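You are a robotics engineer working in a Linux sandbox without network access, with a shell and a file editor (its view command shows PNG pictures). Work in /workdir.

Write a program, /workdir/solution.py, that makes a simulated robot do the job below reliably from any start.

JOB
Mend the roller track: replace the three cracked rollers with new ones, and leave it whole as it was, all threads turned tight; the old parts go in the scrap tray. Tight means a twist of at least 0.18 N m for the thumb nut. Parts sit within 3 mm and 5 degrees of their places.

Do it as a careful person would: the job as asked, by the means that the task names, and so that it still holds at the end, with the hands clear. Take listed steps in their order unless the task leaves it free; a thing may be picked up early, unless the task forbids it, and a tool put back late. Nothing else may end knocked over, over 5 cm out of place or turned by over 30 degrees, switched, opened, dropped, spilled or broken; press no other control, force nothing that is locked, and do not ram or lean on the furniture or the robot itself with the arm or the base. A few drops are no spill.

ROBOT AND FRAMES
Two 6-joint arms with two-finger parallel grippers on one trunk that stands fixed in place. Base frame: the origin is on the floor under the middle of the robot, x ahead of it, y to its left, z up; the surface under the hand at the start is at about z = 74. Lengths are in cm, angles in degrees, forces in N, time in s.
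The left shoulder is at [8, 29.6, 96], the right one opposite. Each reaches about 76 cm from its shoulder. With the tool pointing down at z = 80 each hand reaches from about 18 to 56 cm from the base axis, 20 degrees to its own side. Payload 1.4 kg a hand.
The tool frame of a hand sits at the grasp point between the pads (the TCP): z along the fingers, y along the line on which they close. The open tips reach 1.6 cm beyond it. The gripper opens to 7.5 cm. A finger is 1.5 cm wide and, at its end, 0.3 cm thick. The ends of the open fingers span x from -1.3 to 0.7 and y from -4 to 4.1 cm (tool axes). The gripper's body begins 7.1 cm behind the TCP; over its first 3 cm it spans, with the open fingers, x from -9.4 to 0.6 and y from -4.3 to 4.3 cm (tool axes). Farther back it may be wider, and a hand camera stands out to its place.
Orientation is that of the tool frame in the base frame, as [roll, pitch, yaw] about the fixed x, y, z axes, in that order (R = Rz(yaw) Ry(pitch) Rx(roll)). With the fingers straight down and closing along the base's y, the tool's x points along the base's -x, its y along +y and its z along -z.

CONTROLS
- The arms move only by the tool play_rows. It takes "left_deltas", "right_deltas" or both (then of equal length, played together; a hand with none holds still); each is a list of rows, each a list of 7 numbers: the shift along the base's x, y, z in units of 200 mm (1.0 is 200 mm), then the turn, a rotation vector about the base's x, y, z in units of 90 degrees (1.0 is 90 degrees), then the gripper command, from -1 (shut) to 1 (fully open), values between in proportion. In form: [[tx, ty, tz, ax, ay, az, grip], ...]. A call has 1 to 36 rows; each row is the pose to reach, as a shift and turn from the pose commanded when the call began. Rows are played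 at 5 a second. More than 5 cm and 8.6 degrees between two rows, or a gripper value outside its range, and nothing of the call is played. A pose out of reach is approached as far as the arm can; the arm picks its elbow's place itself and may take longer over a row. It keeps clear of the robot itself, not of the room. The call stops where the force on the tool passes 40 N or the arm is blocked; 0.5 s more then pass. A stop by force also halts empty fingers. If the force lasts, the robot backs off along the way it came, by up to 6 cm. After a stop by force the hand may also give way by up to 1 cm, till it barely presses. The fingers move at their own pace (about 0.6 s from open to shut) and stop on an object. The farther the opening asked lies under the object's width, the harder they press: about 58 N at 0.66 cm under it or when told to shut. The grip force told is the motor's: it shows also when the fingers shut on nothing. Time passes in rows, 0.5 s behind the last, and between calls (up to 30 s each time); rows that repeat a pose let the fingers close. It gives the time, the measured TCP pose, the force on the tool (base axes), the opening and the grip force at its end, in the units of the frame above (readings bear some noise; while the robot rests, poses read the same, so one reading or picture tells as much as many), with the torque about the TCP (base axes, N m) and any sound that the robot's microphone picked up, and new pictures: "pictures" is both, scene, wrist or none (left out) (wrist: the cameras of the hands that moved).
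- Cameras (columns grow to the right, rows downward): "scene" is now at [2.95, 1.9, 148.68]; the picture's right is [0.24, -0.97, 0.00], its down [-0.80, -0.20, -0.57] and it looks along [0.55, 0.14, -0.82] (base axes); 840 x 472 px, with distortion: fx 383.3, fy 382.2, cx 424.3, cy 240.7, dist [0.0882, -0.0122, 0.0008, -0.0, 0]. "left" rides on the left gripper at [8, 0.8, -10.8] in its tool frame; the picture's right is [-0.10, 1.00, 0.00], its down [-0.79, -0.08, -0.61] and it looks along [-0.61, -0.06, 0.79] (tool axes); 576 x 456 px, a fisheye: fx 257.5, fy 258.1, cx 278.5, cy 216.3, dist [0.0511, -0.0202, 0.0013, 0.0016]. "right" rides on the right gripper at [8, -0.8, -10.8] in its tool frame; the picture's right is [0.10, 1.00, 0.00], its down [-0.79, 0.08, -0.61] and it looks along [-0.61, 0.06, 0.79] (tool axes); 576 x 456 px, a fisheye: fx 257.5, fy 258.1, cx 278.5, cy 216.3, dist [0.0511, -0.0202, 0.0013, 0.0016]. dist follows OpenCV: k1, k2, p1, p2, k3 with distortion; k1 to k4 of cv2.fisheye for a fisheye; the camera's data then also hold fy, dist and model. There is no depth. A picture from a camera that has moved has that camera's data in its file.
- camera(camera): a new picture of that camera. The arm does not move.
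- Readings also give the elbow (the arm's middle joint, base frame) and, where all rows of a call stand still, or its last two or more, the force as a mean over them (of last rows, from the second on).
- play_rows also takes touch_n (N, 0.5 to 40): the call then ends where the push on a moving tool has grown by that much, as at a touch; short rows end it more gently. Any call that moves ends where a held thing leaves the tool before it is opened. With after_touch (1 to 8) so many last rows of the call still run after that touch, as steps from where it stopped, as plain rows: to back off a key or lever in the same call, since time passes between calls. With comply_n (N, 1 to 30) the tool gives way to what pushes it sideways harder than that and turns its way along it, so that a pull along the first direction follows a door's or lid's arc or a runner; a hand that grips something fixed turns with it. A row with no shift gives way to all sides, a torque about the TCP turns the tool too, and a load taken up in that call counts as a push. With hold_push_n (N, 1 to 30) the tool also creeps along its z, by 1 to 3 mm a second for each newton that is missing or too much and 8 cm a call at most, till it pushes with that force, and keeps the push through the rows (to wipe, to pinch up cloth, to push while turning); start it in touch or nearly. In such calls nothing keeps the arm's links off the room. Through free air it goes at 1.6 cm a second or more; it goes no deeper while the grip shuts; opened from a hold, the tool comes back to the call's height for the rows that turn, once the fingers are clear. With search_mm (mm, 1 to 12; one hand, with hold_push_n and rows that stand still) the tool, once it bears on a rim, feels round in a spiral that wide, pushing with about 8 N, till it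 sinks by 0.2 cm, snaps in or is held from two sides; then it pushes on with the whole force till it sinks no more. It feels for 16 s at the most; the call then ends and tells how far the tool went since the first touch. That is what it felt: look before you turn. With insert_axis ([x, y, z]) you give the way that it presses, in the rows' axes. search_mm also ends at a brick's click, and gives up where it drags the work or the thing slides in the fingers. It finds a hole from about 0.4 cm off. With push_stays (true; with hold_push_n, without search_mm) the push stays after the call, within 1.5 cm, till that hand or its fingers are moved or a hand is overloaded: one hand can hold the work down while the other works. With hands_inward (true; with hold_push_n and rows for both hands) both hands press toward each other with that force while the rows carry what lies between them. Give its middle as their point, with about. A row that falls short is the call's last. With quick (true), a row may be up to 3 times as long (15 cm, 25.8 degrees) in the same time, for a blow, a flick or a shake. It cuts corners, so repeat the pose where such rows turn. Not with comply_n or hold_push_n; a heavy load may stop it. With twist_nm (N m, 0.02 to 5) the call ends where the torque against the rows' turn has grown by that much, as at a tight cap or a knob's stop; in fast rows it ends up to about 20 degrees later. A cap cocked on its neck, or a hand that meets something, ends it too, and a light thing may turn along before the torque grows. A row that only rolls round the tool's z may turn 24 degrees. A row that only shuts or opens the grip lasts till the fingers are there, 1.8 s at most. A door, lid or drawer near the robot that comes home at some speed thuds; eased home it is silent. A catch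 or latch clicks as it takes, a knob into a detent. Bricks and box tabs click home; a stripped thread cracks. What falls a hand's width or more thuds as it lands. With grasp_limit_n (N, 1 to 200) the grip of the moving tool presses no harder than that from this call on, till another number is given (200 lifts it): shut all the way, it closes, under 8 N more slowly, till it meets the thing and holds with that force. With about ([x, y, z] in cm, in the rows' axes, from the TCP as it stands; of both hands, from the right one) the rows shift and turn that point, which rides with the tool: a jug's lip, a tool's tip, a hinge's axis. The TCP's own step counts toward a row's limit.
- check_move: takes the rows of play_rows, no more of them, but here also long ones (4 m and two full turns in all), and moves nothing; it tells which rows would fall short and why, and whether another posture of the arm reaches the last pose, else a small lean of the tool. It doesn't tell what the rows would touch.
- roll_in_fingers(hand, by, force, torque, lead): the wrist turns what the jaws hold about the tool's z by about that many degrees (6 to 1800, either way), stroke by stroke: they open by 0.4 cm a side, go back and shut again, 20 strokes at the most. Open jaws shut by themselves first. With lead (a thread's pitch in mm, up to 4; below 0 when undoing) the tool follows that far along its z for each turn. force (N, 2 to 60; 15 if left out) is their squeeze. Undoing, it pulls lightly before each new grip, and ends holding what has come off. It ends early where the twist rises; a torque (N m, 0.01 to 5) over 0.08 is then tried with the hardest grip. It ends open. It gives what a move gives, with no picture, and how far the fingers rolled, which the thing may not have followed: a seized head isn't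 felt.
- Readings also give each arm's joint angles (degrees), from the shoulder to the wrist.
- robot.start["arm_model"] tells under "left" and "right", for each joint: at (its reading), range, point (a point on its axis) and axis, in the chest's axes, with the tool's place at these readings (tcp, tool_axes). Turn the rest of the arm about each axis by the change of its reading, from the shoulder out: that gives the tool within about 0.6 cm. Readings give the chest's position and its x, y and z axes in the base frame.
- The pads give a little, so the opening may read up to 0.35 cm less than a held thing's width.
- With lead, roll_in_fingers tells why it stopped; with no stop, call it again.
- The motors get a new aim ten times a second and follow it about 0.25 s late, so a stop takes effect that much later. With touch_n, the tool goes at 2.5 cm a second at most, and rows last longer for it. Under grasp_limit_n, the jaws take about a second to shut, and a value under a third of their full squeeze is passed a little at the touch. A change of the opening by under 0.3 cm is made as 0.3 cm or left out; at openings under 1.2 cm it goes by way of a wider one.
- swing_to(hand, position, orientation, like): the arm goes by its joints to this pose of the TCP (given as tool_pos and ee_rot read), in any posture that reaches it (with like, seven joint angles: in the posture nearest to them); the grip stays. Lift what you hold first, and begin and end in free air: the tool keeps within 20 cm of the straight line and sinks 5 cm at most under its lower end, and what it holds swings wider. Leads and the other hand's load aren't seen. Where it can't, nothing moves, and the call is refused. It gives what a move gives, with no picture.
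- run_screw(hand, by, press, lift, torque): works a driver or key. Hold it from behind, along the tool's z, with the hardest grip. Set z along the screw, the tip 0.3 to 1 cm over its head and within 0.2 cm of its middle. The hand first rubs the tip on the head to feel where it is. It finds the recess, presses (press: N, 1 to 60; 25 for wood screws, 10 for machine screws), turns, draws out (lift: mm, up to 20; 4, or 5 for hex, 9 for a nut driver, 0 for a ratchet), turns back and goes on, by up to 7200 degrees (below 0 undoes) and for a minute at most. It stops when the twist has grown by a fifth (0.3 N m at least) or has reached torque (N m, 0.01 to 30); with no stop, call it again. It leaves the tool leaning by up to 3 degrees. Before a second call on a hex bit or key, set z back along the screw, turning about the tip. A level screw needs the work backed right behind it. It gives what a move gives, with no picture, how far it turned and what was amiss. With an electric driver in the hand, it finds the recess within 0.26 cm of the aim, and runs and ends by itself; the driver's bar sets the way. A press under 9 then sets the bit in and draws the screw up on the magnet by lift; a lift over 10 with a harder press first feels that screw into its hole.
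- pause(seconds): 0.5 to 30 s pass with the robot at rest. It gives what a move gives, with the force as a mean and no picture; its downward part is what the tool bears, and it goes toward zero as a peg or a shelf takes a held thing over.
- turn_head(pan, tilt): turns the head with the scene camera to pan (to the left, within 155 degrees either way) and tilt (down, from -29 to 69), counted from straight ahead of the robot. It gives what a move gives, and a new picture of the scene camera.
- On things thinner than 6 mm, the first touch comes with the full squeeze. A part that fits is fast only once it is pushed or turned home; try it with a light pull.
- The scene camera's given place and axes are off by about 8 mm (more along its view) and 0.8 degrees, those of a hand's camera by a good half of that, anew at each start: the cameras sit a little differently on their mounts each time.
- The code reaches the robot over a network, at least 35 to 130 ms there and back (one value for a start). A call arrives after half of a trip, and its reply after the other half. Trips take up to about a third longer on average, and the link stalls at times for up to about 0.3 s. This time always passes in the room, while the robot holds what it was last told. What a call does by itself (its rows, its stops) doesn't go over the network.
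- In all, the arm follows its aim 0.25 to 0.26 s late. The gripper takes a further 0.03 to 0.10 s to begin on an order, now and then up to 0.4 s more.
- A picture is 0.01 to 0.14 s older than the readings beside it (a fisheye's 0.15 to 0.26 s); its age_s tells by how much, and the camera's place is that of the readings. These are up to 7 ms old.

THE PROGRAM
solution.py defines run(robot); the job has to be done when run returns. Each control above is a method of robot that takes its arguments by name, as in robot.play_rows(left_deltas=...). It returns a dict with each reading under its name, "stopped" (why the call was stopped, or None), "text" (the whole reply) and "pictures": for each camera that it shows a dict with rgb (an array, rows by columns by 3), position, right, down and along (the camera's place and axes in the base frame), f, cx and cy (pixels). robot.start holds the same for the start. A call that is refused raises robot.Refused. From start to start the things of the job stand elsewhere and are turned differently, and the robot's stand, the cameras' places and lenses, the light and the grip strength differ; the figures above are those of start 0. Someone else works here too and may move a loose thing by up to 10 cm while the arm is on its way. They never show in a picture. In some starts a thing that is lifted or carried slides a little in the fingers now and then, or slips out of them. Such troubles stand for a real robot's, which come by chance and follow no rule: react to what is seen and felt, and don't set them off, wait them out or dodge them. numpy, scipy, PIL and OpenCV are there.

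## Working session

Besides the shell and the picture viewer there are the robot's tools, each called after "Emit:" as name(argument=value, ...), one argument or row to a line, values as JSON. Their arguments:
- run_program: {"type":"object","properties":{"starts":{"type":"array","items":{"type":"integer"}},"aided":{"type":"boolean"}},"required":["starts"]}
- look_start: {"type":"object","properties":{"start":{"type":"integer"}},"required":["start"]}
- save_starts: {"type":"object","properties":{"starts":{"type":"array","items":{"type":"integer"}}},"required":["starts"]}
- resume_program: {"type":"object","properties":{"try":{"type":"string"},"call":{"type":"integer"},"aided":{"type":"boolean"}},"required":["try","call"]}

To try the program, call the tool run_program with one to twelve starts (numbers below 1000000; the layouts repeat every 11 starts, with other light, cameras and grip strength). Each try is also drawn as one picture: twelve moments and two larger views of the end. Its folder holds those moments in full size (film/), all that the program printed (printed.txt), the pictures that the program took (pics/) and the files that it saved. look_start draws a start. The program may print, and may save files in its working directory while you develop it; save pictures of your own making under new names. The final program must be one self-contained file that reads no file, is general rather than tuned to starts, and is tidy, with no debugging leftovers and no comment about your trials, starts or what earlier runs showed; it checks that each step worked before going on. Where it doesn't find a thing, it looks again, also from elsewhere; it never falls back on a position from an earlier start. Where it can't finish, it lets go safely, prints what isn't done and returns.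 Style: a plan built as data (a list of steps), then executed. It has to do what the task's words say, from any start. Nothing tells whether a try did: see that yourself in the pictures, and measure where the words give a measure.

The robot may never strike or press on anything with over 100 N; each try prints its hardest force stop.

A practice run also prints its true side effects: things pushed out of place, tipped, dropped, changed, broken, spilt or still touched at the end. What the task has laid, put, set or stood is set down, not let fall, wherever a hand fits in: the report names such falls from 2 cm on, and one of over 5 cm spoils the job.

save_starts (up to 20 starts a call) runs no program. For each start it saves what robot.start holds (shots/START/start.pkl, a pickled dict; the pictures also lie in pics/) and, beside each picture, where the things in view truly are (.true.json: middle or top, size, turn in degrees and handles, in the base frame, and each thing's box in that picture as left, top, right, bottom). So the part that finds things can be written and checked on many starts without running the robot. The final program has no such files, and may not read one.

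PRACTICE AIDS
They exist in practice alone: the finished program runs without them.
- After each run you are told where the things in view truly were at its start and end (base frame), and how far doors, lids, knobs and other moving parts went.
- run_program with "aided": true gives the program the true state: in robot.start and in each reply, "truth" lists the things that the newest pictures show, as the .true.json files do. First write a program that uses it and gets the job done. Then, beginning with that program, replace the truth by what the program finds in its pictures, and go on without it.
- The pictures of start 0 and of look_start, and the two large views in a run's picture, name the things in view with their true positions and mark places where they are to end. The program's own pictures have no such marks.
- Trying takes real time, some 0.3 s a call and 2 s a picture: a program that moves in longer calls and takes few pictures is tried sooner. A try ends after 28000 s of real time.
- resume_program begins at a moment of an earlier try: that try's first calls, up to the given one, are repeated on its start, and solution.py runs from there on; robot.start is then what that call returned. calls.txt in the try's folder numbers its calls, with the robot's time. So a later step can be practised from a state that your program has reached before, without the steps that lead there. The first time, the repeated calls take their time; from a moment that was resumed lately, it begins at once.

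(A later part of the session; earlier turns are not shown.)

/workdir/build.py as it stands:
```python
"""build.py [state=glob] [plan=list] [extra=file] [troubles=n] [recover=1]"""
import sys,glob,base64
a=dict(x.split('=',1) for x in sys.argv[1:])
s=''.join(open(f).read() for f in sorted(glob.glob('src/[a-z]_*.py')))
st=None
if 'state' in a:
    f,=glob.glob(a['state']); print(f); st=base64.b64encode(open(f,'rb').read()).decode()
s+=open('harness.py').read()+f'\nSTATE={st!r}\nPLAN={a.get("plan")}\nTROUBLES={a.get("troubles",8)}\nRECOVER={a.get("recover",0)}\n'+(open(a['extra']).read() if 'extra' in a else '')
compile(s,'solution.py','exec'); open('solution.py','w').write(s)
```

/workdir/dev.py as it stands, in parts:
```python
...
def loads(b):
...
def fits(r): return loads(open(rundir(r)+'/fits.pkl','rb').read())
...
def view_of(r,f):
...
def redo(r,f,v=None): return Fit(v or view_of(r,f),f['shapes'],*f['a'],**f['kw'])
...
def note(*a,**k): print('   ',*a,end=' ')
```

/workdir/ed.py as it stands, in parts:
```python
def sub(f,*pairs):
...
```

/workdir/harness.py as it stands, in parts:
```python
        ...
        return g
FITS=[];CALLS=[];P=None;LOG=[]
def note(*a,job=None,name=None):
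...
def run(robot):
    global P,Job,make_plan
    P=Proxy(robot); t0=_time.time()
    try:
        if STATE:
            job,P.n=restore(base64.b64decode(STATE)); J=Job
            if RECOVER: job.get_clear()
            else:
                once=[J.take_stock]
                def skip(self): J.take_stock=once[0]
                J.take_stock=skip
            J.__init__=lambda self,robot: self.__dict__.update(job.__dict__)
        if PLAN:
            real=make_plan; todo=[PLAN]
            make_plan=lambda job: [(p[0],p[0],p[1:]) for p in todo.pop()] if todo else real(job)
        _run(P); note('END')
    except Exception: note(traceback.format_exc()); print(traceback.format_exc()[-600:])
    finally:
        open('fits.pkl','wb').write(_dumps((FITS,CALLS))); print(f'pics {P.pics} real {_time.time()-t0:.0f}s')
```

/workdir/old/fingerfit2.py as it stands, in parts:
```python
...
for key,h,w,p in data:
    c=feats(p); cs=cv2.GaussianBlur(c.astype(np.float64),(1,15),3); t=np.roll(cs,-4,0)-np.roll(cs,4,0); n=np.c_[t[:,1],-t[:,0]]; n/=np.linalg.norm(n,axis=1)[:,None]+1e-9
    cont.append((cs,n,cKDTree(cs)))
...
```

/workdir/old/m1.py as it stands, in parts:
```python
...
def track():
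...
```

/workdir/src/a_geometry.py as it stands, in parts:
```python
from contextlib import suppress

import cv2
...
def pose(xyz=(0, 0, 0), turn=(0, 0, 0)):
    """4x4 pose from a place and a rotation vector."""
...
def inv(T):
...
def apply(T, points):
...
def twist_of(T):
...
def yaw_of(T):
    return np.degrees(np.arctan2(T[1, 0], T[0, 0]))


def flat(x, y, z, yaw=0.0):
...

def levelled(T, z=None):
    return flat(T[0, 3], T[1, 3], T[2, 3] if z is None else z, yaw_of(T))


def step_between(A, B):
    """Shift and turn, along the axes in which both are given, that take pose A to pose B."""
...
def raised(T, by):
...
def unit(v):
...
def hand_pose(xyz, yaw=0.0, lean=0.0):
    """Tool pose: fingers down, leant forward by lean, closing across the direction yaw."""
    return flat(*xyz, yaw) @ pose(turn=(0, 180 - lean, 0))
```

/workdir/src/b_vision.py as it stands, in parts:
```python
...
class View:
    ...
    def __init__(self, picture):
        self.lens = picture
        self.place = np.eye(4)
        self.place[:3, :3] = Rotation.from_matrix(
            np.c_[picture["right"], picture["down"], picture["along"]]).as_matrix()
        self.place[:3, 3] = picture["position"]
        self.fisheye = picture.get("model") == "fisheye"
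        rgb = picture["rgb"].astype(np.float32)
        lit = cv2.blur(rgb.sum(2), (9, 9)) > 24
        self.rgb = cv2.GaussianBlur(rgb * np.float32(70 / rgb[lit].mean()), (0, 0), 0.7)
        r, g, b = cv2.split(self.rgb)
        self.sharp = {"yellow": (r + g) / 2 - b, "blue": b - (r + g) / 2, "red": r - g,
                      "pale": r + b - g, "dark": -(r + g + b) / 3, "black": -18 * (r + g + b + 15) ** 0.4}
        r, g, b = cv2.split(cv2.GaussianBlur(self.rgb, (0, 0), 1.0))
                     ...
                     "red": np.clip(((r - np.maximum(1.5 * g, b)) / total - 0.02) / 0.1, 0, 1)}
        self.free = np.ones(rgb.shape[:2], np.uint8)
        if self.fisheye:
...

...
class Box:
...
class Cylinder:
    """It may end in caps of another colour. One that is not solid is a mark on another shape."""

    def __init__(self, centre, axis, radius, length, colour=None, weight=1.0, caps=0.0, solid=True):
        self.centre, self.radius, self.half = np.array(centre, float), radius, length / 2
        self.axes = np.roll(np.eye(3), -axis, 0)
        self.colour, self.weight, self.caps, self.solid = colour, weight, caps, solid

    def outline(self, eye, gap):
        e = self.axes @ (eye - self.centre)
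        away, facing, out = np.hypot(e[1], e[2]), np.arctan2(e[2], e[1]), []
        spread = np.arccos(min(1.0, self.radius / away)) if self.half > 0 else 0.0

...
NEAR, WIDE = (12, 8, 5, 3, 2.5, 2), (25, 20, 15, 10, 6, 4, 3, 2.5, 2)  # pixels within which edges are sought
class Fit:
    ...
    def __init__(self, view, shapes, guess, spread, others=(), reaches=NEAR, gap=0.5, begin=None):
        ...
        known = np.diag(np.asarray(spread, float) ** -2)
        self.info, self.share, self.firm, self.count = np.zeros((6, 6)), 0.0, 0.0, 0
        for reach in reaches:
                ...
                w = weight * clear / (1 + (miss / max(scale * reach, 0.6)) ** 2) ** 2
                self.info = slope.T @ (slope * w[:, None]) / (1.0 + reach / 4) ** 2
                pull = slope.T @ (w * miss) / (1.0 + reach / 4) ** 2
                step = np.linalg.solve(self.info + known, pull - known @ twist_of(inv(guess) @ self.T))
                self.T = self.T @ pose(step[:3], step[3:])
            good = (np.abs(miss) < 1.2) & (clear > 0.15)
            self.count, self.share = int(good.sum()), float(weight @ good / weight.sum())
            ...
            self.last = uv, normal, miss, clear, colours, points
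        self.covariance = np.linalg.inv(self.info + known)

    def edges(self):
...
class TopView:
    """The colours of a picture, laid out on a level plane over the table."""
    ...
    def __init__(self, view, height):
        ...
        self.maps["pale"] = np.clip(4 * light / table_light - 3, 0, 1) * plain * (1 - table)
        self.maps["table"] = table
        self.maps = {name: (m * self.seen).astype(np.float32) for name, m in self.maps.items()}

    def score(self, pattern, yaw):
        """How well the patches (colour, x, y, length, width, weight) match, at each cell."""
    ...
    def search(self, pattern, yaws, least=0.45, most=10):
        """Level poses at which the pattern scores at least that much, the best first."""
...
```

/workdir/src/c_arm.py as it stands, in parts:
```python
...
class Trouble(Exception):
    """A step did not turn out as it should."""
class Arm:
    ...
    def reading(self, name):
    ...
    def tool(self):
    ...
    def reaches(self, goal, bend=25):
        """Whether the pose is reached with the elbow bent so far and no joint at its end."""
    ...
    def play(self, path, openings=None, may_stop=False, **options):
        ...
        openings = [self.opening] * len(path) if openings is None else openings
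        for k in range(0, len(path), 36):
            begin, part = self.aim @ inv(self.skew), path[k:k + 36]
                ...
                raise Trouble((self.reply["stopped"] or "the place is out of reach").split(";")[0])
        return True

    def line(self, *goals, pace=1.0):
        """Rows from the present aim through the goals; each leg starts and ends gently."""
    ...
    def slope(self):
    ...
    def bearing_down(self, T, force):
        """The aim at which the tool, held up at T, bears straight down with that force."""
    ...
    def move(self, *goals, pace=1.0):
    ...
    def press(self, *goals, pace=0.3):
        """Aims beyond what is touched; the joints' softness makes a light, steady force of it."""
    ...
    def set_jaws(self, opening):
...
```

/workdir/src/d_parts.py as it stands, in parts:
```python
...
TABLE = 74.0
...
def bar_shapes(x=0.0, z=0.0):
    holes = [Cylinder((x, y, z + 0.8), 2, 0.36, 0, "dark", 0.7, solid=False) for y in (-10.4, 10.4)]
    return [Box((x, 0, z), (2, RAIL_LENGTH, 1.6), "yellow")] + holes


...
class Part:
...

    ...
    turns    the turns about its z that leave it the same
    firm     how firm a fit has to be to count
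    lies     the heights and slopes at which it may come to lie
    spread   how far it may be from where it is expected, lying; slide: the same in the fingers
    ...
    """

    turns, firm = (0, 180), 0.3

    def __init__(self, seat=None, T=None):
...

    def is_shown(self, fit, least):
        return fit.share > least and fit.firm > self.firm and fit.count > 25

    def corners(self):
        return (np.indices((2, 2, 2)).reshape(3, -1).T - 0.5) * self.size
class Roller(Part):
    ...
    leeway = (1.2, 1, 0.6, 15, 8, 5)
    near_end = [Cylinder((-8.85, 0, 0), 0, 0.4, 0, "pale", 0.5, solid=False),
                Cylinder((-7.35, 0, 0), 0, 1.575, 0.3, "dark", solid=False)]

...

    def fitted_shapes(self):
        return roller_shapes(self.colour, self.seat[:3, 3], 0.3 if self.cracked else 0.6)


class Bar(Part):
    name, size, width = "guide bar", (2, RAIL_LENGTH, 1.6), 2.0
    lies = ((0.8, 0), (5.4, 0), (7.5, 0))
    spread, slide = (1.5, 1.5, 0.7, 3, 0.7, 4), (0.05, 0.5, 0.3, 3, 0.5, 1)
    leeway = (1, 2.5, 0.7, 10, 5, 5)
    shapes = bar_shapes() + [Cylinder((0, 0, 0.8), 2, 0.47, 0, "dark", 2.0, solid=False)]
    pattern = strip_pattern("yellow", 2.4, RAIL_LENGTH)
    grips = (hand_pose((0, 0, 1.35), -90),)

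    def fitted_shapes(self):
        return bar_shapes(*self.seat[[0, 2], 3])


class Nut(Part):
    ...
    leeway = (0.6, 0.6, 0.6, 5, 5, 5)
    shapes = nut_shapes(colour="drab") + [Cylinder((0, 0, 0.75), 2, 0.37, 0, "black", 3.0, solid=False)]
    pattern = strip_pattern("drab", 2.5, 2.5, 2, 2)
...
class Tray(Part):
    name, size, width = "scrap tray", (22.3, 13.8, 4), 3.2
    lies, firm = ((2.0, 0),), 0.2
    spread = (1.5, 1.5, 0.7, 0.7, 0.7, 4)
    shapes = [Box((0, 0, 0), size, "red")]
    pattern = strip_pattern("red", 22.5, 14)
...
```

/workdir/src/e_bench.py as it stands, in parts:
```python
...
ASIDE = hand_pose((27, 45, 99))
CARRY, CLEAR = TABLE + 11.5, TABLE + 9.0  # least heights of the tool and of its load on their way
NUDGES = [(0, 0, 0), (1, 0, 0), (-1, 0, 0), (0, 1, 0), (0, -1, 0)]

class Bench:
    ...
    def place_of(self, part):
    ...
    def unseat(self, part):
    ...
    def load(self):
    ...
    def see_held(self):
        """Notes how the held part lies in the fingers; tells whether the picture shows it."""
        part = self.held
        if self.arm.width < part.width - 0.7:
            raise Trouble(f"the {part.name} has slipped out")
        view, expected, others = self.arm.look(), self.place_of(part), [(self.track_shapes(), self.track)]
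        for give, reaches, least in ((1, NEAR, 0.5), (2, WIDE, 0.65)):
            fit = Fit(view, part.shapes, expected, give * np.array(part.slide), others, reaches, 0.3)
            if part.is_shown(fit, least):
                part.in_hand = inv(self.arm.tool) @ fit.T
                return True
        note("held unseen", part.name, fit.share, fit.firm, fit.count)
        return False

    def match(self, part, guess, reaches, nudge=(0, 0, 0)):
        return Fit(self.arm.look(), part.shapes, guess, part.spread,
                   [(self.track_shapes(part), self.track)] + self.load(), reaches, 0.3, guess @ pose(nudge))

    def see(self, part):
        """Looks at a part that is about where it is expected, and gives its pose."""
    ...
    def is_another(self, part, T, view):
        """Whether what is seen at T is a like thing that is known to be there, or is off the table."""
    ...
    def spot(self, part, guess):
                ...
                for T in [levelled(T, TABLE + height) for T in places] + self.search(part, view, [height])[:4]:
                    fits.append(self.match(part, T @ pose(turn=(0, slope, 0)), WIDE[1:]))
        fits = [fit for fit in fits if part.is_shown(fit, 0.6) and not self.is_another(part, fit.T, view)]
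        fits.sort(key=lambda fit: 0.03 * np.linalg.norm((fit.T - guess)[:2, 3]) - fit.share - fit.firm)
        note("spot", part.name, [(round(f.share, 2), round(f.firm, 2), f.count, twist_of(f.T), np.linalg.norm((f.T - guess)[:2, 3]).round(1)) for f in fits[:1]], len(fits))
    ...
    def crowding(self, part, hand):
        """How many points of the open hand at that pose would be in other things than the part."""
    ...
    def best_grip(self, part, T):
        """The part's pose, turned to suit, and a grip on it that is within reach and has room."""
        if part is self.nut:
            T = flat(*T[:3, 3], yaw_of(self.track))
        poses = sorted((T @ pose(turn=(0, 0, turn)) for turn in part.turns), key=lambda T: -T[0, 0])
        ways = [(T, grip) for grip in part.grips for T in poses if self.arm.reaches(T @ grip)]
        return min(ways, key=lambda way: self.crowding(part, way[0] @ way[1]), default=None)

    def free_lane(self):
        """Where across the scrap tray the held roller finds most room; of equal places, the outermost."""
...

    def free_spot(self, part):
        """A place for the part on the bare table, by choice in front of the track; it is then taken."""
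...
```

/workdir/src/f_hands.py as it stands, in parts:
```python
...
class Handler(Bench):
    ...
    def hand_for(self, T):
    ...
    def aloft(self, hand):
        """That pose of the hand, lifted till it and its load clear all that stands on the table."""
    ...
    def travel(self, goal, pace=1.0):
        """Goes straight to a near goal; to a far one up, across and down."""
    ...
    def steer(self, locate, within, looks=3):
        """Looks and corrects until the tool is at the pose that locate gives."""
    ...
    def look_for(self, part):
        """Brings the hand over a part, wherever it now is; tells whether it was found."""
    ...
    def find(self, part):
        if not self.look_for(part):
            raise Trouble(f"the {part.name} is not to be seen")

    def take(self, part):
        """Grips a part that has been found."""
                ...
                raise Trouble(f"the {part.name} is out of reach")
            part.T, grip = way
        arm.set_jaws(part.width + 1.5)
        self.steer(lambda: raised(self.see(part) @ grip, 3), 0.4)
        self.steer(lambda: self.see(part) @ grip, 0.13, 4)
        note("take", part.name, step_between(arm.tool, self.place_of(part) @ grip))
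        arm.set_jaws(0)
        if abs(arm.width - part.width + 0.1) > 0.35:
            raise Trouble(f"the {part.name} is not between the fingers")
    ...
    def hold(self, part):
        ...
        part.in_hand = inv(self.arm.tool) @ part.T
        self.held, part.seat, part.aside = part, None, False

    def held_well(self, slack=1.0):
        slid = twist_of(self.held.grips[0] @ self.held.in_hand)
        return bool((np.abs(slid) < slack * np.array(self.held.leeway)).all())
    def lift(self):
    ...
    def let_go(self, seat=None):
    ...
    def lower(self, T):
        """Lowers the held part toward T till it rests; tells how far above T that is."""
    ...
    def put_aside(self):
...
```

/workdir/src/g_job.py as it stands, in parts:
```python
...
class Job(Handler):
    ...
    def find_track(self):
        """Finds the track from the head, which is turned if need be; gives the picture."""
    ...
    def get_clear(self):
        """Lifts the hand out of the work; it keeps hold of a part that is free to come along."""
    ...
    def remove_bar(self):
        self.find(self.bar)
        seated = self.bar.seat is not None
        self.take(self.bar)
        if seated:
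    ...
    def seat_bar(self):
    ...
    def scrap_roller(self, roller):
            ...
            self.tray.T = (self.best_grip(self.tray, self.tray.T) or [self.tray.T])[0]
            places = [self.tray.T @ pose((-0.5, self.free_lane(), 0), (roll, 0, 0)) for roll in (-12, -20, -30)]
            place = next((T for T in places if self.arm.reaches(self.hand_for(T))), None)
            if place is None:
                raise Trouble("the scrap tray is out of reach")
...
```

View /workdir/tmp/a.png

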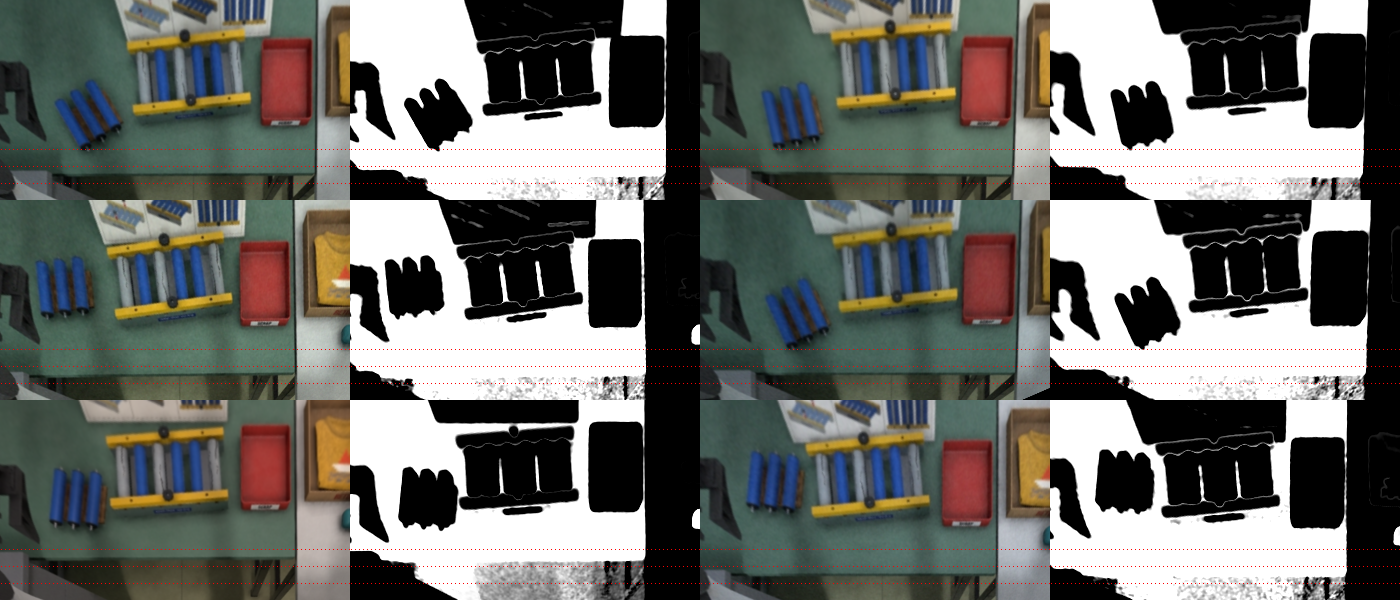

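```bash
cd /workdir; cat ed.py; cp -r src old/src_022; python - <<'E'
from ed import *
import inspect
def S(f,a,b):
    p='src/'+f; s=open(p).read(); assert s.count(a)==1,(f,a,s.count(a)); open(p,'w').write(s.replace(a,b))
A,B,C,D,E_,F,G='a_geometry.py b_vision.py c_arm.py d_parts.py e_bench.py f_hands.py g_job.py'.split()
S(A,"from contextlib import suppress\n","import re\nfrom contextlib import suppress\n")
S(A,"np.arctan2(T[1, 0], T[0, 0]))","np.arctan2(-T[0, 1], T[1, 1]))")
S(A,"def levelled(T, z=None):",'''def pitched(angle):
    return pose(turn=(0, angle, 0))


def slope_of(T):
    return np.degrees(np.arccos(np.clip(T[2, 2], -1, 1)))


def levelled(T, z=None):''')
S(A,"@ pose(turn=(0, 180 - lean, 0))","@ pitched(180 - lean)")
# tray measure
S(B,'''"blue": b - (r + g) / 2, "red": r - g,
                      "pale": r + b - g, "dark"''','''"blue": b - (r + g) / 2, "pale": r + b - g,
                      "dark"''')
S(B,'''        self.free = np.ones(''','''        # The tray counts as one red shape, with its label and what lies in it.
        self.sharp["tray"] = 40 * cv2.morphologyEx(self.tint["red"], cv2.MORPH_CLOSE, np.ones((41, 41), np.uint8))
        self.free = np.ones(''')
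S(B,"good = (np.abs(miss) < 1.2)","good = (np.abs(miss) < 0.6 * reach)")
S(B,'''        self.covariance = np.linalg.inv(self.info + known)
''','')
S(B,"self.info, self.share, self.firm, self.count = np.zeros((6, 6)), 0.0, 0.0, 0","self.share, self.firm, self.count = 0.0, 0.0, 0")
S(B,"self.info = slope.T","info = slope.T")
S(B,"np.linalg.solve(self.info + known","np.linalg.solve(info + known")
# marks that face one way
S(B,'''    """It may end in caps of another colour. One that is not solid is a mark on another shape."""

    def __init__(self, centre, axis, radius, length, colour=None, weight=1.0, caps=0.0, solid=True):
        self.centre, self.radius, self.half = np.array(centre, float), radius, length / 2
        self.axes = np.roll(np.eye(3), -axis, 0)
        self.colour, self.weight, self.caps, self.solid = colour, weight, caps, solid

    def outline(self, eye, gap):
        e = self.axes @ (eye - self.centre)
''','''    """It may end in caps of another colour. One that faces a way (1, -1) is a mark on another shape."""

    def __init__(self, centre, axis, radius, length, colour=None, weight=1.0, caps=0.0, faces=0):
        self.centre, self.radius, self.half = np.array(centre, float), radius, length / 2
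        self.axes = np.roll(np.eye(3), -axis, 0)
        self.colour, self.weight, self.caps, self.faces, self.solid = colour, weight, caps, faces, not faces

    def outline(self, eye, gap):
        e = self.axes @ (eye - self.centre)
        if self.faces and self.faces * unit(e)[0] < 0.2:
            return np.zeros((0, 3, 3))
''')
S(B,'''        self.maps["table"] = table
''','''        cool = (b - r) / (light + 30)
        self.maps["table"] = table * np.clip(2.5 + 30 * (cool - (np.median(cool[sure]) if sure.any() else 0)), 0, 1)
''')
# play
s=open('src/'+C).read()
a=s.index('        for k in range(0, len(path), 36):'); b=s.index('        return True\n\n    def line')
s=s[:a]+'''        while path:
            begin = self.aim @ inv(self.skew)
            rows = [[*map(float, step_between(begin, T @ inv(self.skew)) / np.repeat([20, 90], 3)),
                     float(np.clip(opening / 3.75 - 1, -1, 1))] for T, opening in zip(path[:36], openings)]
            self.reply = self.robot.play_rows(**{f"{self.side}_deltas": rows}, **options)
            short = re.search(r"out of reach.*?row (\\d+)", self.reply["text"])  # such a row ends the call
            done = int(np.clip(int(short[1]), 1, len(rows))) if short else len(rows)
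            self.aim, self.opening, self.view = path[done - 1], openings[done - 1], None
            failed = self.reply["stopped"] or short and np.linalg.norm((self.aim - self.tool)[:3, 3]) > 2.5
            if failed or short:
                self.aim = self.tool
            if failed and may_stop:
                return False
            if failed:
                raise Trouble((self.reply["stopped"] or "the place is out of reach").split(";")[0])
            path, openings = path[done:], openings[done:]
'''+s[b:]
open('src/'+C,'w').write(s)
# parts
S(D,'''    holes = [Cylinder((x, y, z + 0.8), 2, 0.36, 0, "dark", 0.7, solid=False) for y in (-10.4, 10.4)]''',
'''    holes = [Cylinder((x, y, z + 0.8), 2, 0.36, 0, "dark", 0.7, faces=1) for y in (-10.4, 10.4)]''')
S(D,'"pale", 0.5, solid=False)','"pale", 0.5, faces=-1)')
S(D,'0.3, "dark", solid=False)','0.3, "dark", faces=-1)')
S(D,'"dark", 2.0, solid=False)','"dark", 2.0, faces=1)')
S(D,'"black", 3.0, solid=False)','"black", 3.0, faces=1)')
S(D,'''    firm     how firm a fit has to be to count
''','''    firm     how firm a fit has to be to count; coarse: how much less exact its shapes are
''')
S(D,"    turns, firm = (0, 180), 0.3\n","    turns, firm, coarse = (0, 180), 0.3, 1\n")
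S(D,"fit.count > 25\n","fit.count > 15\n")
S(D,'''    def corners(self):''','''    def has_fallen_over(self, T):
        return False

    def ways(self, T):
        """The poses that describe the part at T, each with a grip for it; the better ones first."""
        poses = sorted((T @ pose(turn=(0, 0, turn)) for turn in self.turns), key=lambda T: -T[0, 0])
        return [(T, grip) for grip in self.grips for T in poses]

    def corners(self):''')
S(D,'''    lies = ((0.8, 0), (5.4, 0), (7.5, 0))''','''    lies = ((0.8, 0), (1.0, 90), (5.4, 0), (6.6, 90), (7.0, 0))''')
S(D,'''    def fitted_shapes(self):
        return bar_shapes(*self.seat[[0, 2], 3])
''','''    def fitted_shapes(self):
        return bar_shapes(*self.seat[[0, 2], 3])

    def has_fallen_over(self, T):
        return slope_of(T) > 45

    def ways(self, T):
        if not self.has_fallen_over(T):
            return super().ways(T)
        grip = pitched(-90) @ hand_pose((0, 0, 1.7), -90)
        return [(level @ pitched(90), grip) for level, _ in super().ways(levelled(T))]

    def righted(self):
        """Its pose over the table when it is tipped so far that it will fall flat."""
        return [pose((0, 0, 1.23), (0, 36, 0))]
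''')
S(D,'''    name, size, width = "scrap tray", (22.3, 13.8, 4), 3.2
    lies, firm = ((2.0, 0),), 0.2
    spread = (1.5, 1.5, 0.7, 0.7, 0.7, 4)
    shapes = [Box((0, 0, 0), size, "red")]''','''    name, size, width = "scrap tray", (22.4, 13.9, 4), 3.2
    lies, coarse = ((2.0, 0),), 2.5
    spread = (2.5, 2.5, 1, 1, 1, 5)
    shapes = [Box((0, 0, 0), size, "tray")]''')
# bench
S(E_,"+ self.load(), reaches, 0.3, guess @ pose(nudge))","+ self.load(), part.coarse * np.array(reaches),\n                   0.3, pose(nudge) @ guess)")
S(E_,"T @ pose(turn=(0, slope, 0)), WIDE[1:]","T @ pitched(slope), WIDE[1:]")
S(E_,'''        fits = [fit for fit in fits if part.is_shown(fit, 0.6) and not self.is_another(part, fit.T, view)]''',
'''        fits = [fit for fit in fits
                if part.is_shown(fit, 0.6) and fit.count > 25 and not self.is_another(part, fit.T, view)]''')
S(E_,'''        if part is self.nut:
            T = flat(*T[:3, 3], yaw_of(self.track))
        poses = sorted((T @ pose(turn=(0, 0, turn)) for turn in part.turns), key=lambda T: -T[0, 0])
        ways = [(T, grip) for grip in part.grips for T in poses if self.arm.reaches(T @ grip)]
''','''        if part is self.nut:
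            T = flat(*T[:3, 3], yaw_of(self.track))
        ways = [(T, grip) for T, grip in part.ways(T) if self.arm.reaches(T @ grip)]
''')
s=open('src/'+E_).read()
a=s.index('    def free_spot(')
s=s[:a]+'''    def mark_ground(self, part, T, bare):
        ground = self.ground
        under = np.abs(apply(inv(levelled(T)), ground.points)[..., :2]) < np.array(part.size[:2]) / 2 + 1.5
        ground.maps["table"][under.all(2)] = bare

    def free_spot(self, part, attitudes):
        """A place for the held part on the bare table, by choice in front of the track; it is then taken."""
        ground, yaw = self.ground, yaw_of(self.track)
        room = np.array(part.size[:2]) + (4.5 if part is self.nut else 3)
        wish = apply(self.track, {self.nut: (-18.5, 0, 0), self.bar: (-13.8, 0, 0)}.get(part, (-12, 27, 0)))
        cost = (np.linalg.norm(ground.points - wish, axis=2)
                + 300 * np.maximum(0.97 - ground.score([("table", 0, 0, *room, 1.0)], yaw), 0))
        for cell in np.argsort(cost, axis=None)[:3000:10]:
            for T in (flat(*ground.points.reshape(-1, 3)[cell], yaw) @ attitude for attitude in attitudes):
                hand = T @ inv(part.in_hand)
                if not self.crowding(part, hand) and self.arm.reaches(hand):
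                    self.mark_ground(part, T, 0)
                    return T
        raise Trouble(f"there is no room for the {part.name}")
'''
open('src/'+E_,'w').write(s)
# hands
S(F,'''        if not self.look_for(part):
            raise Trouble(f"the {part.name} is not to be seen")
''','''        """Finds a part, and sets it upright if it has fallen over."""
        for _ in range(5):
            if not self.look_for(part):
                raise Trouble(f"the {part.name} is not to be seen")
            if not part.has_fallen_over(self.place_of(part)):
                return
            self.take(part)
            self.lift()
            self.put_aside()
        raise Trouble(f"the {part.name} does not stay upright")
''')
S(F,"if abs(arm.width - part.width + 0.1) > 0.35:","if not -0.6 < arm.width - part.width < 0.25:")
S(F,'''        self.held, part.seat, part.aside = part, None, False
''','''        self.held, part.seat, part.aside = part, None, False
        if part.T[2, 3] - self.track[2, 3] < 1.9:
            self.mark_ground(part, part.T, 1)
''')
S(F,'''        part = self.held
        part.T, part.seat, self.held = self.place_of(part), seat, None
        self.arm.set_jaws(part.width + 1.2)
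        self.arm.move(raised(self.arm.aim, 4.5), pace=0.6)
''','''        """Opens the fingers and draws them up, in the plane of their pads."""
        arm, part, across = self.arm, self.held, self.arm.aim[:3, 1]
        part.T, part.seat, self.held = self.place_of(part), seat, None
        arm.set_jaws(arm.width + 1.3)
        arm.move(pose(4.5 * unit((0, 0, 1) - across[2] * across)) @ arm.aim, pace=0.6)
''')
S(F,'''        part = self.held
        if self.lower(self.free_spot(part)) > 0.9:
            self.lift()
            raise Trouble(f"something lies where the {part.name} was to go")
        self.let_go()
        self.see(part)
        part.aside = True
''','''        part = self.held
        fallen = part.has_fallen_over(part.T)
        if self.lower(self.free_spot(part, part.righted() if fallen else [pose((0, 0, part.size[2] / 2))])) > 0.9:
            self.lift()
            raise Trouble(f"something lies where the {part.name} was to go")
        self.let_go()
        if fallen:
            part.T = levelled(part.T, part.T[2, 3] - 0.4)
        else:
            self.see(part)
        part.aside = True
''')
S(G,'''        seated = self.bar.seat is not None
''','''        if self.bar.aside:
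            return
        seated = self.bar.seat is not None
''')
S(G,'''            places = [self.tray.T @ pose((-0.5, self.free_lane(), 0), (roll, 0, 0)) for roll in (-12, -20, -30)]
            place = next((T for T in places if self.arm.reaches(self.hand_for(T))), None)
''','''            lane = self.free_lane()
            places = [self.tray.T @ pose((-0.5, lane, 0), (roll, 0, 0)) for roll in (-12, -20, -30)]
            place = next((T for T in places if self.arm.reaches(self.aloft(self.hand_for(T)), 20)), None)
''')
E
cat > t10.py <<'E'
from dev import *
for s in (15,19):
    F,C=fits(f'022_start{s}')
    w=[r['left_gripper_width'] for n,k,r in C if r['left_gripper_force']>20]
    print(sorted(set(np.round(w,1))))
E
python t10.py; grep -n "solid=\|\.info\|covariance" src/*.py harness.py dev.py
```

```text
def sub(f,*pairs):
    s=open(f).read()
    for a,b in zip(pairs[::2],pairs[1::2]):
        assert s.count(a)==1,(f,a,s.count(a))
        s=s.replace(a,b)
    open(f,'w').write(s)
def between(f,a,b,new):
    s=open(f).read(); assert s.count(a)==1,(a,s.count(a)); i=s.index(a); j=s.index(b,i+len(a)) if b else len(s)
    open(f,'w').write(s[:i]+new+s[j:])Traceback (most recent call last):
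  File "/workdir/t10.py", line 4, in <module>
    w=[r['left_gripper_width'] for n,k,r in C if r['left_gripper_force']>20]
                                                 ~^^^^^^^^^^^^^^^^^^^^^^
KeyError: 'left_gripper_force'
```

```bash
cd /workdir; cat > t10.py <<'E'
from dev import *
for s in (15,19):
    F,C=fits(f'022_start{s}')
    w=[r['left_gripper_width'] for n,k,r in C if r.get('left_gripper_force',0)>20]
    print(np.array(sorted(set(np.round(w,1)))))
for s in (15,19,20,23,26):
    j,n=loads(zlib.decompress(open(sorted(glob.glob(f'runs/022_start{s}/state_*seat_bar.pkl'))[0],'rb').read()))
    j.held=r=Roller('pale'); r.in_hand=inv(r.grips[0]); tray=min((j.tray.T,j.tray.T@pose(turn=(0,0,180))),key=lambda T:-T[0,0])
    print(s,[[int(j.arm.reaches(j.aloft(j.hand_for(tray@pose((-.5,l,0),(roll,0,0)))),20)) for roll in (-12,-20,-30)] for l in (-3.9,0,3.1)])
E
python t10.py; ls runs/022_start18 runs/022_start19 | grep state | head -30 | tr '\n' ' '
cat > x4.py <<'E'

def drops(self,name,places):
    part=getattr(self,name)
    for x,y,z,roll,yaw in places:
        try:
            self.find(part); 
            if name=='bar' and part.seat is not None: self.remove_bar(); self.find(part)
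            self.take(part); self.lift()
            self.travel(self.hand_for(self.track@pose((x,y,z),(0,0,yaw))@pitched(roll)))
            self.arm.set_jaws(6); note('DROPPED',x,y,z,roll,yaw); self.get_clear_after_drop()
            self.ground = TopView(self.find_track(), TABLE); self.track = levelled(self.track, TABLE)
            note('truth',[(t['centre'],t['yaw'],t.get('tilt')) for t in P.truth or [] if t['name']==part.name])
            self.find(part); note('FOUND',twist_of(inv(self.track)@self.place_of(part)))
        except Trouble as e:
            note('FAILED',e,[(f.name,f.lineno) for f in traceback.extract_tb(e.__traceback__)[1:]]); self.get_clear()
def gc(self):
    self.unseat(self.held); self.held=None; self.get_clear()
Job.drops=drops; Job.get_clear_after_drop=gc
E
python build.py state='runs/022_start18/state_*trouble.pkl' 2>&1 | tail -1; python build.py state='runs/022_start18/state_109_remove_bar.pkl' plan="[('drops','bar',[(-14,0,3,-60,0),(-12,0,9,0,0),(-8.7,2,9,0,0),(-6,0,9,0,5),(-10,0,9,0,-4)])]" extra=x4.py
```

```text
[2.  2.8 2.9 3.  3.1]
[2.  2.8 2.9 3.1]
15 [[1, 1, 1], [1, 1, 1], [1, 1, 1]]
19 [[0, 1, 1], [1, 1, 1], [1, 1, 1]]
20 [[1, 1, 1], [1, 1, 1], [1, 1, 1]]
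23 [[1, 1, 1], [1, 1, 1], [1, 1, 1]]
26 [[1, 1, 1], [1, 1, 1], [1, 1, 1]]
state_109_remove_bar.pkl state_128_trouble.pkl state_137_remove_bar.pkl state_15_remove_nut.pkl state_167_trouble.pkl state_176_remove_bar.pkl state_206_trouble.pkl state_215_remove_bar.pkl state_245_trouble.pkl state_108_remove_bar.pkl state_135_scrap_roller.pkl state_15_remove_nut.pkl state_160_trouble.pkl state_165_scrap_roller.pkl state_173_fit_roller.pkl state_174_trouble.pkl state_184_fit_roller.pkl state_221_scrap_roller.pkl state_251_fit_roller.pkl state_285_scrap_roller.pkl state_317_fit_roller.pkl state_382_check_rollers.pkl state_386_seat_bar.pkl state_422_start_nut.pkl state_445_tighten_nut.pkl state_554_check_rollers.pkl state_558_inspect.pkl ValueError: too many values to unpack (expected 1)
runs/022_start18/state_109_remove_bar.pkl
```

Emit:
resume_program(
  try="022_start18",
  call=109,
  aided=true,
)

```text
start 18: the program ran to its end; ended at 277 s after 0 calls; force stops 0; side effects: none; picture: runs/023_start18/film.png
truly, at the start (base frame, cm): track frame middle [54.8, 12.6, 77.6], turned -85.0 degrees; blue roller middle [41.7, 47.7, 76.4], turned -78.0 degrees; blue roller middle [54.1, 20.4, 78.0], turned -85.0 degrees; blue roller middle [42.8, 42.6, 76.4], turned -78.0 degrees; blue roller middle [55.0, 10.0, 78.0], turned -85.0 degrees; blue roller middle [55.5, 4.8, 78.0], turned -85.0 degrees; blue roller middle [43.9, 37.6, 76.4], turned -78.0 degrees; guide bar middle [46.1, 11.8, 79.4], turned -85.0 degrees; guide bar middle [63.5, 13.4, 79.4], turned -85.0 degrees; thumb nut middle [46.1, 11.8, 80.9], turned -85.0 degrees; thumb nut middle [63.5, 13.4, 80.9], turned -85.0 degrees; cracked roller middle [53.6, 25.6, 78.0], turned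 -85.0 degrees; cracked roller middle [54.6, 15.2, 78.0], turned -85.0 degrees; cracked roller middle [56.0, -0.3, 78.0], turned -85.0 degrees; scrap top [52.8, -13.3, 74.4], turned -90.0 degrees; roller rest middle [42.8, 42.6, 74.6], turned -78.0 degrees
truly, at the end (base frame, cm): track frame middle [54.8, 12.6, 77.6], turned -85.0 degrees; blue roller middle [41.7, 47.7, 76.4], turned -78.0 degrees; blue roller middle [54.1, 20.5, 78.0], turned -85.0 degrees; blue roller middle [42.8, 42.6, 76.4], turned -78.0 degrees; blue roller middle [55.0, 10.1, 78.0], turned -85.0 degrees; blue roller middle [55.5, 4.9, 78.0], turned -85.0 degrees; blue roller middle [43.9, 37.6, 76.4], turned -78.0 degrees; guide bar middle [46.1, 11.8, 79.4], turned -85.0 degrees; guide bar middle [63.4, 13.4, 79.4], turned -85.0 degrees; thumb nut middle [39.7, 11.6, 74.7], turned -112.0 degrees; thumb nut middle [63.4, 13.4, 80.9], turned -85.0 degrees; cracked roller middle [53.6, 25.6, 78.0], turned -85.0 degrees; cracked roller middle [54.5, 15.3, 78.0], turned -85.0 degrees; cracked roller middle [56.0, -0.3, 78.0], turned -85.0 degrees; scrap top [52.8, -13.3, 74.4], turned -90.0 degrees; glasses case middle [37.8, -42.0, 75.8], turned -3.0 degrees
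le "solution.py", line 1644, in run
    job,P.n=restore(base64.b64decode(STATE)); J=Job
            ~~~~~~~^^^^^^^^^^^^^^^^^^^^^^^^^
  File "solution.py", line 1636, in restore
    for k,v in Job(P).__dict__.items(): job.__dict__.setdefault(k,v)
               ~~~^^^
  File "solution.py", line 1140, in __init__
    self.idle_arm = Arm(robot, "right")
                    ~~~^^^^^^^^^^^^^^^^
  File "solution.py", line 423, in __init__
    self.mount = inv(self.tool) @ View(robot.start["pictures"][side]).place
                                       ~~~~~~~~~~~~~~~~~~~~~~~^^^^^^
KeyError: 'right'

pics 0 real 0s
```

```bash
cd /workdir; sed -i '/for k,v in Job(P).__dict__/d' harness.py; python build.py state='runs/022_start18/state_109_remove_bar.pkl' plan="[('drops','bar',[(-14,0,3,-60,0),(-12,0,9,0,0),(-8.7,2,9,0,0),(-6,0,9,0,5),(-10,0,9,0,-4)])]" extra=x4.py
```

```text
runs/022_start18/state_109_remove_bar.pkl
```

Emit:
resume_program(
  try="022_start18",
  call=109,
  aided=true,
)

```text
start 18: the program ran to its end; ended at 420 s after 97 calls; force stops 1, the hardest at 40 N; side effects: none; picture: runs/024_start18/film.png
truly, at the start (base frame, cm): track frame middle [54.8, 12.6, 77.6], turned -85.0 degrees; blue roller middle [41.7, 47.7, 76.4], turned -78.0 degrees; blue roller middle [54.1, 20.4, 78.0], turned -85.0 degrees; blue roller middle [42.8, 42.6, 76.4], turned -78.0 degrees; blue roller middle [55.0, 10.0, 78.0], turned -85.0 degrees; blue roller middle [55.5, 4.8, 78.0], turned -85.0 degrees; blue roller middle [43.9, 37.6, 76.4], turned -78.0 degrees; guide bar middle [46.1, 11.8, 79.4], turned -85.0 degrees; guide bar middle [63.5, 13.4, 79.4], turned -85.0 degrees; thumb nut middle [46.1, 11.8, 80.9], turned -85.0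 degrees; thumb nut middle [63.5, 13.4, 80.9], turned -85.0 degrees; cracked roller middle [53.6, 25.6, 78.0], turned -85.0 degrees; cracked roller middle [54.6, 15.2, 78.0], turned -85.0 degrees; cracked roller middle [56.0, -0.3, 78.0], turned -85.0 degrees; scrap top [52.8, -13.3, 74.4], turned -90.0 degrees; roller rest middle [42.8, 42.6, 74.6], turned -78.0 degrees
truly, at the end (base frame, cm): track frame middle [54.8, 12.6, 77.6], turned -85.0 degrees; blue roller middle [41.7, 47.7, 76.4], turned -78.0 degrees; blue roller middle [54.1, 20.5, 78.0], turned -85.0 degrees; blue roller middle [42.8, 42.6, 76.4], turned -78.0 degrees; blue roller middle [55.0, 10.1, 78.0], turned -85.0 degrees; blue roller middle [55.5, 4.9, 78.0], turned -85.0 degrees; blue roller middle [43.9, 37.6, 76.4], turned -78.0 degrees; guide bar middle [43.3, 11.8, 74.8], turned -85.0 degrees; guide bar middle [63.5, 13.4, 79.4], turned -85.0 degrees; thumb nut middle [39.1, 11.8, 74.7], turned -111.0 degrees; thumb nut middle [63.5, 13.4, 80.9], turned -85.0 degrees; cracked roller middle [53.6, 25.6, 78.0], turned -85.0 degrees; cracked roller middle [54.5, 15.3, 78.0], turned -85.0 degrees; cracked roller middle [56.0, -0.3, 78.0], turned -85.0 degrees; scrap top [52.8, -13.3, 74.4], turned -90.0 degrees; glasses case middle [37.8, -42.0, 75.8], turned -3.0 degrees
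The track is mended.
pics 35 real 126s
```

```bash
cd /workdir; cat runs/024*/log.txt | sed 's/np.float64//g;s/array//g' | cut -c1-220
```

```text
[109 277s] STEP drops
[111 281s] sits guide bar 0.0 0.98 125 0.14
[113 284s] sits guide bar 0.0 0.99 121 0.15
[119 291s] take guide bar [-0.09 -0.05 -0.03  0.21 -0.3   0.03]
[125 298s] bar bias [-0.11 -0.03  0.02] 1.75
[131 310s] lowered guide bar [ 0.09 -0.36 -0.05 -0.87 -0.07 -0.13] [0.8 0.5 0. ]
[136 316s] spot guide bar [(1.0, 1.0, 255, ([35.87,  9.42, 74.92, -1.07, -1.14,  4.35]), (0.4))] 1
[146 328s] take guide bar [-0.   -0.03 -0.09  0.07  0.13 -0.01]
[152 338s] DROPPED -14 0 3 -60 0
[157 349s] track in scene (0.9399188687414113, 722)
[157 349s] truth [([43.3, 11.8, 74.8], -85.0, 0), ([63.4, 13.4, 79.4], -85.0, 0)]
[159 355s] spot guide bar [(0.95, 0.98, 148, ([43.37, 11.27, 79.12, -4.04, 89.93,  2.37]), (1.5))] 6
[165 364s] unseen guide bar 0.96 0.02 161
[165 364s] FAILED the guide bar is not where it was [('find', 1047), ('take', 1061), ('steer', 989), ('<lambda>', 1061), ('see', 856)]
[170 370s] spot guide bar [(1.0, 1.0, 255, ([43.6 , 11.29, 74.89, -0.86, -0.22,  4.16]), (0.1))] 4
[173 374s]   !! ['stopped in row 4 (left hand): the force on the tool passed its limit at 40 N (the readings are from after the stop); the commanded pose is now the measured one']
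[173 374s] FAILED stopped in row 4 (left hand): the force on the tool passed its limit at 40 N (the readings are from after the stop) [('take', 1061), ('steer', 993), ('travel', 984), ('settle', 526), ('press', 515), ('p
[178 379s] spot guide bar [(1.0, 1.0, 255, ([43.62, 11.32, 74.86, -0.79, -0.65,  4.19]), (0.0))] 1
[181 384s] FAILED the hand meets something [('take', 1061), ('steer', 993), ('travel', 984), ('settle', 529)]
[186 391s] spot guide bar [(1.0, 1.0, 255, ([43.61, 11.29, 74.83, -0.89, -0.84,  4.18]), (0.0))] 1
[195 404s] FAILED the hand meets something [('take', 1062), ('steer', 993), ('travel', 984), ('settle', 529)]
[200 411s] spot guide bar [(0.85, 0.78, 225, ([43.63, 11.32, 74.77, -1.08, -0.5 ,  4.19]), (0.2))] 1
[203 416s] FAILED the hand meets something [('take', 1061), ('steer', 993), ('travel', 984), ('settle', 529)]
[206 420s] END
```

```bash
cd /workdir; python - <<'E'
from ed import *
sub('src/f_hands.py','''            part.T, grip = way
        arm.set_jaws(part.width + 1.5)
''','''            part.T, grip = way
            note("crowding", self.crowding(part, part.T @ grip))
            if self.crowding(part, part.T @ grip) > CROWDED:
                self.draw_clear(part, part.T @ grip)
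                raise Trouble(f"the {part.name} lay too near something")
        arm.set_jaws(part.width + 1.5)
''','''    def take(self, part):''','''    def draw_clear(self, part, hand):
        """Draws a part away from what is beside it, with the shut fingertips on its top."""
        arm, across = self.arm, unit(hand[:3, 1] * (1, 1, 0))
        shift = min((3.5 * across, -3.5 * across), key=lambda shift: self.crowding(part, pose(shift) @ hand))
        height = np.ptp(apply(part.T, part.corners())[:, 2])
        tips = pose(turn=np.cross((0, 0, 15), unit(shift))) @ hand_pose((0, 0, 1.6), yaw_of(hand))
        arm.set_jaws(0)
        self.steer(lambda: raised(pose(self.see(part)[:3, 3]) @ tips, height / 2 + 1), 0.2)
        aim = arm.bearing_down(raised(arm.aim, -1), 4)
        arm.press(aim)
        note("on top", arm.tool[:3, 3], arm.reading("force"))
        arm.press(pose(shift) @ aim)
        note("drawn", arm.tool[:3, 3], arm.reading("force"))
        part.T = pose(shift) @ part.T

    def take(self, part):''')
sub('src/e_bench.py','NUDGES = [','CROWDED = 0\nNUDGES = [')
E
cat >> x4.py <<'E'
def once(self,name):
    part=getattr(self,name)
    for _ in range(3):
        try:
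            self.find(part); note('truth',[(t['centre'],t['yaw'],t.get('tilt')) for t in P.truth or [] if t['name']==part.name])
            self.take(part); self.lift(); self.put_aside(); note('PUT ASIDE'); return
        except Trouble as e:
            note('FAILED',e,[(f.name,f.lineno) for f in traceback.extract_tb(e.__traceback__)[1:]]); self.get_clear()
Job.once=once
E
sed -i 's/        _run(P); note(.END.)/        _run(P); note("END")\n        if STATE: snapshot(JOBS[-1],"end")/; s/            J.__init__=lambda self,robot: self.__dict__.update(job.__dict__)/            J.__init__=lambda self,robot: self.__dict__.update(job.__dict__) or JOBS.append(self)/; s/^FITS=\[\];/JOBS=[];FITS=[];/' harness.py
cat > t10.py <<'E'
from dev import *
F,C=fits('024')
fs=[f for f in F if f['call']==159]; v=view_of('024',fs[0])
for f in fs:
    q=redo('024',f,v); print(twist_of(f['a'][0]),twist_of(q.T),round(q.share,2),round(q.firm,2),q.count)
E
python t10.py | sort -k1,1 | awk '{$1=$1};1' | cut -c1-130
python build.py state='runs/022_start18/state_109_remove_bar.pkl' plan="[('drops','bar',[(-14,0,3,-60,0)]),('once','bar')]" extra=x4.py
```

```text
[ 41.88 11.1 78.99 2.28 -67.82 6.51] [ 42.7 11.73 79.78 2.64 -67.79 6.73] 0.07 0.04 19
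[ 41.88 11.1 78.99 2.28 -67.82 6.51] [ 42.73 11.61 79.78 2.54 -67.8 6.6 ] 0.07 0.02 19
[ 41.88 11.1 78.99 2.28 -67.82 6.51] [ 43.12 11.46 78.7 1.64 -67.83 4.15] 0.42 0.05 86
[ 41.88 11.1 78.99 2.28 -67.82 6.51] [ 43.14 11.08 78.76 1.55 -67.84 4.2 ] 0.43 0.12 89
[ 41.88 11.1 78.99 2.28 -67.82 6.51] [ 43.16 10.46 79.02 2.29 -67.79 3.8 ] 0.41 0.06 85
[ 41.88 11.1 78.99 2.28 -67.82 6.51] [ 43.73 9.96 73.88 -0.49 -68.48 5.41] 0.78 0.02 201
[41.88 11.1 74.8 0. 0. 6.29] [43.57 11.32 75.21 -0.37 -0.04 4.11] 0.97 0.76 232
[41.88 11.1 75. -4.94 89.9 4.94] [43.38 11.28 78.97 -3.76 90.18 2.68] 0.94 0.72 159
[41.88 11.1 79.4 0. 0. 6.29] [43.53 11.53 75.77 -0.98 0.01 4.08] 0.89 0.7 201
[41.88 11.1 80.6 -4.94 89.9 4.94] [43.37 11.27 79.12 -4.04 89.93 2.37] 0.95 0.98 148
[41.88 11.1 81. 0. 0. 6.29] [43.13 10.59 80.22 2.38 0.14 4.43] 0.35 0.06 76
[43.4 14. 79.4 0. 0. 3. ] [43.52 11.57 75.83 -0.81 0.04 4.08] 0.89 0.7 199
[44. 6.5 75. -2.36 89.98 2.36] [43.72 6.48 78.96 -3.54 90.24 2.92] 0.94 0.98 160
[44. 6.8 74.8 0. 0. 3. ] [43.89 6.72 75.3 -0.66 0.11 4.1 ] 0.73 0.0 193
[46.57 11.37 74.8 0. 0. 4.37] [46.57 11.37 74.8 0. 0. 4.37] 0.0 0.0 0
[46.57 11.37 75. -3.43 89.95 3.43] [46.57 11.37 75. -3.43 89.95 3.43] 0.0 0.0 0
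[46.57 11.37 79.4 0. 0. 4.37] [46.23 11.15 79.41 -0.4 0.07 5.33] 0.21 0.15 30
[46.57 11.37 80.6 -3.43 89.95 3.43] [45.67 11.3 80.04 -3.35 89.97 3.38] 0.29 0.11 45
[46.57 11.37 81. 0. 0. 4.37] [46.94 11.21 80.97 0.19 0.02 4.98] 0.11 0.07 12
[63.2 9.2 81. 0. 0. 9. ] [63.95 10.29 80.72 2.06 0.16 10.47] 0.28 0.21 38
[63.8 8.9 80.6 -7.07 89.8 7.07] [64.01 10.12 80.67 -6.24 89.9 9.57] 0.28 0.25 32
runs/022_start18/state_109_remove_bar.pkl
```

Emit:
resume_program(
  try="022_start18",
  call=109,
  aided=true,
)

```text
start 18: the program ran to its end; ended at 445 s after 109 calls; force stops 0; side effects: none; picture: runs/025_start18/film.png
truly, at the start (base frame, cm): track frame middle [54.8, 12.6, 77.6], turned -85.0 degrees; blue roller middle [41.7, 47.7, 76.4], turned -78.0 degrees; blue roller middle [54.1, 20.4, 78.0], turned -85.0 degrees; blue roller middle [42.8, 42.6, 76.4], turned -78.0 degrees; blue roller middle [55.0, 10.0, 78.0], turned -85.0 degrees; blue roller middle [55.5, 4.8, 78.0], turned -85.0 degrees; blue roller middle [43.9, 37.6, 76.4], turned -78.0 degrees; guide bar middle [46.1, 11.8, 79.4], turned -85.0 degrees; guide bar middle [63.5, 13.4, 79.4], turned -85.0 degrees; thumb nut middle [46.1, 11.8, 80.9], turned -85.0 degrees; thumb nut middle [63.5, 13.4, 80.9], turned -85.0 degrees; cracked roller middle [53.6, 25.6, 78.0], turned -85.0 degrees; cracked roller middle [54.6, 15.2, 78.0], turned -85.0 degrees; cracked roller middle [56.0, -0.3, 78.0], turned -85.0 degrees; scrap top [52.8, -13.3, 74.4], turned -90.0 degrees; roller rest middle [42.8, 42.6, 74.6], turned -78.0 degrees
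truly, at the end (base frame, cm): track frame middle [54.8, 12.6, 77.6], turned -85.0 degrees; blue roller middle [41.7, 47.7, 76.4], turned -78.0 degrees; blue roller middle [54.1, 20.5, 78.0], turned -85.0 degrees; blue roller middle [42.8, 42.6, 76.4], turned -78.0 degrees; blue roller middle [55.0, 10.1, 78.0], turned -85.0 degrees; blue roller middle [55.5, 4.9, 78.0], turned -85.0 degrees; blue roller middle [43.9, 37.6, 76.4], turned -78.0 degrees; guide bar middle [41.4, 11.4, 74.8], turned -85.0 degrees; guide bar middle [63.4, 13.4, 79.4], turned -85.0 degrees; thumb nut middle [37.3, 11.8, 74.7], turned -116.0 degrees; thumb nut middle [63.4, 13.4, 80.9], turned -85.0 degrees; cracked roller middle [53.6, 25.6, 78.0], turned -85.0 degrees; cracked roller middle [54.5, 15.3, 78.0], turned -85.0 degrees; cracked roller middle [56.0, -0.3, 78.0], turned -85.0 degrees; scrap top [52.8, -13.3, 74.4], turned -90.0 degrees; glasses case middle [37.8, -42.0, 75.8], turned -3.0 degrees
The track is mended.
pics 43 real 151s
```

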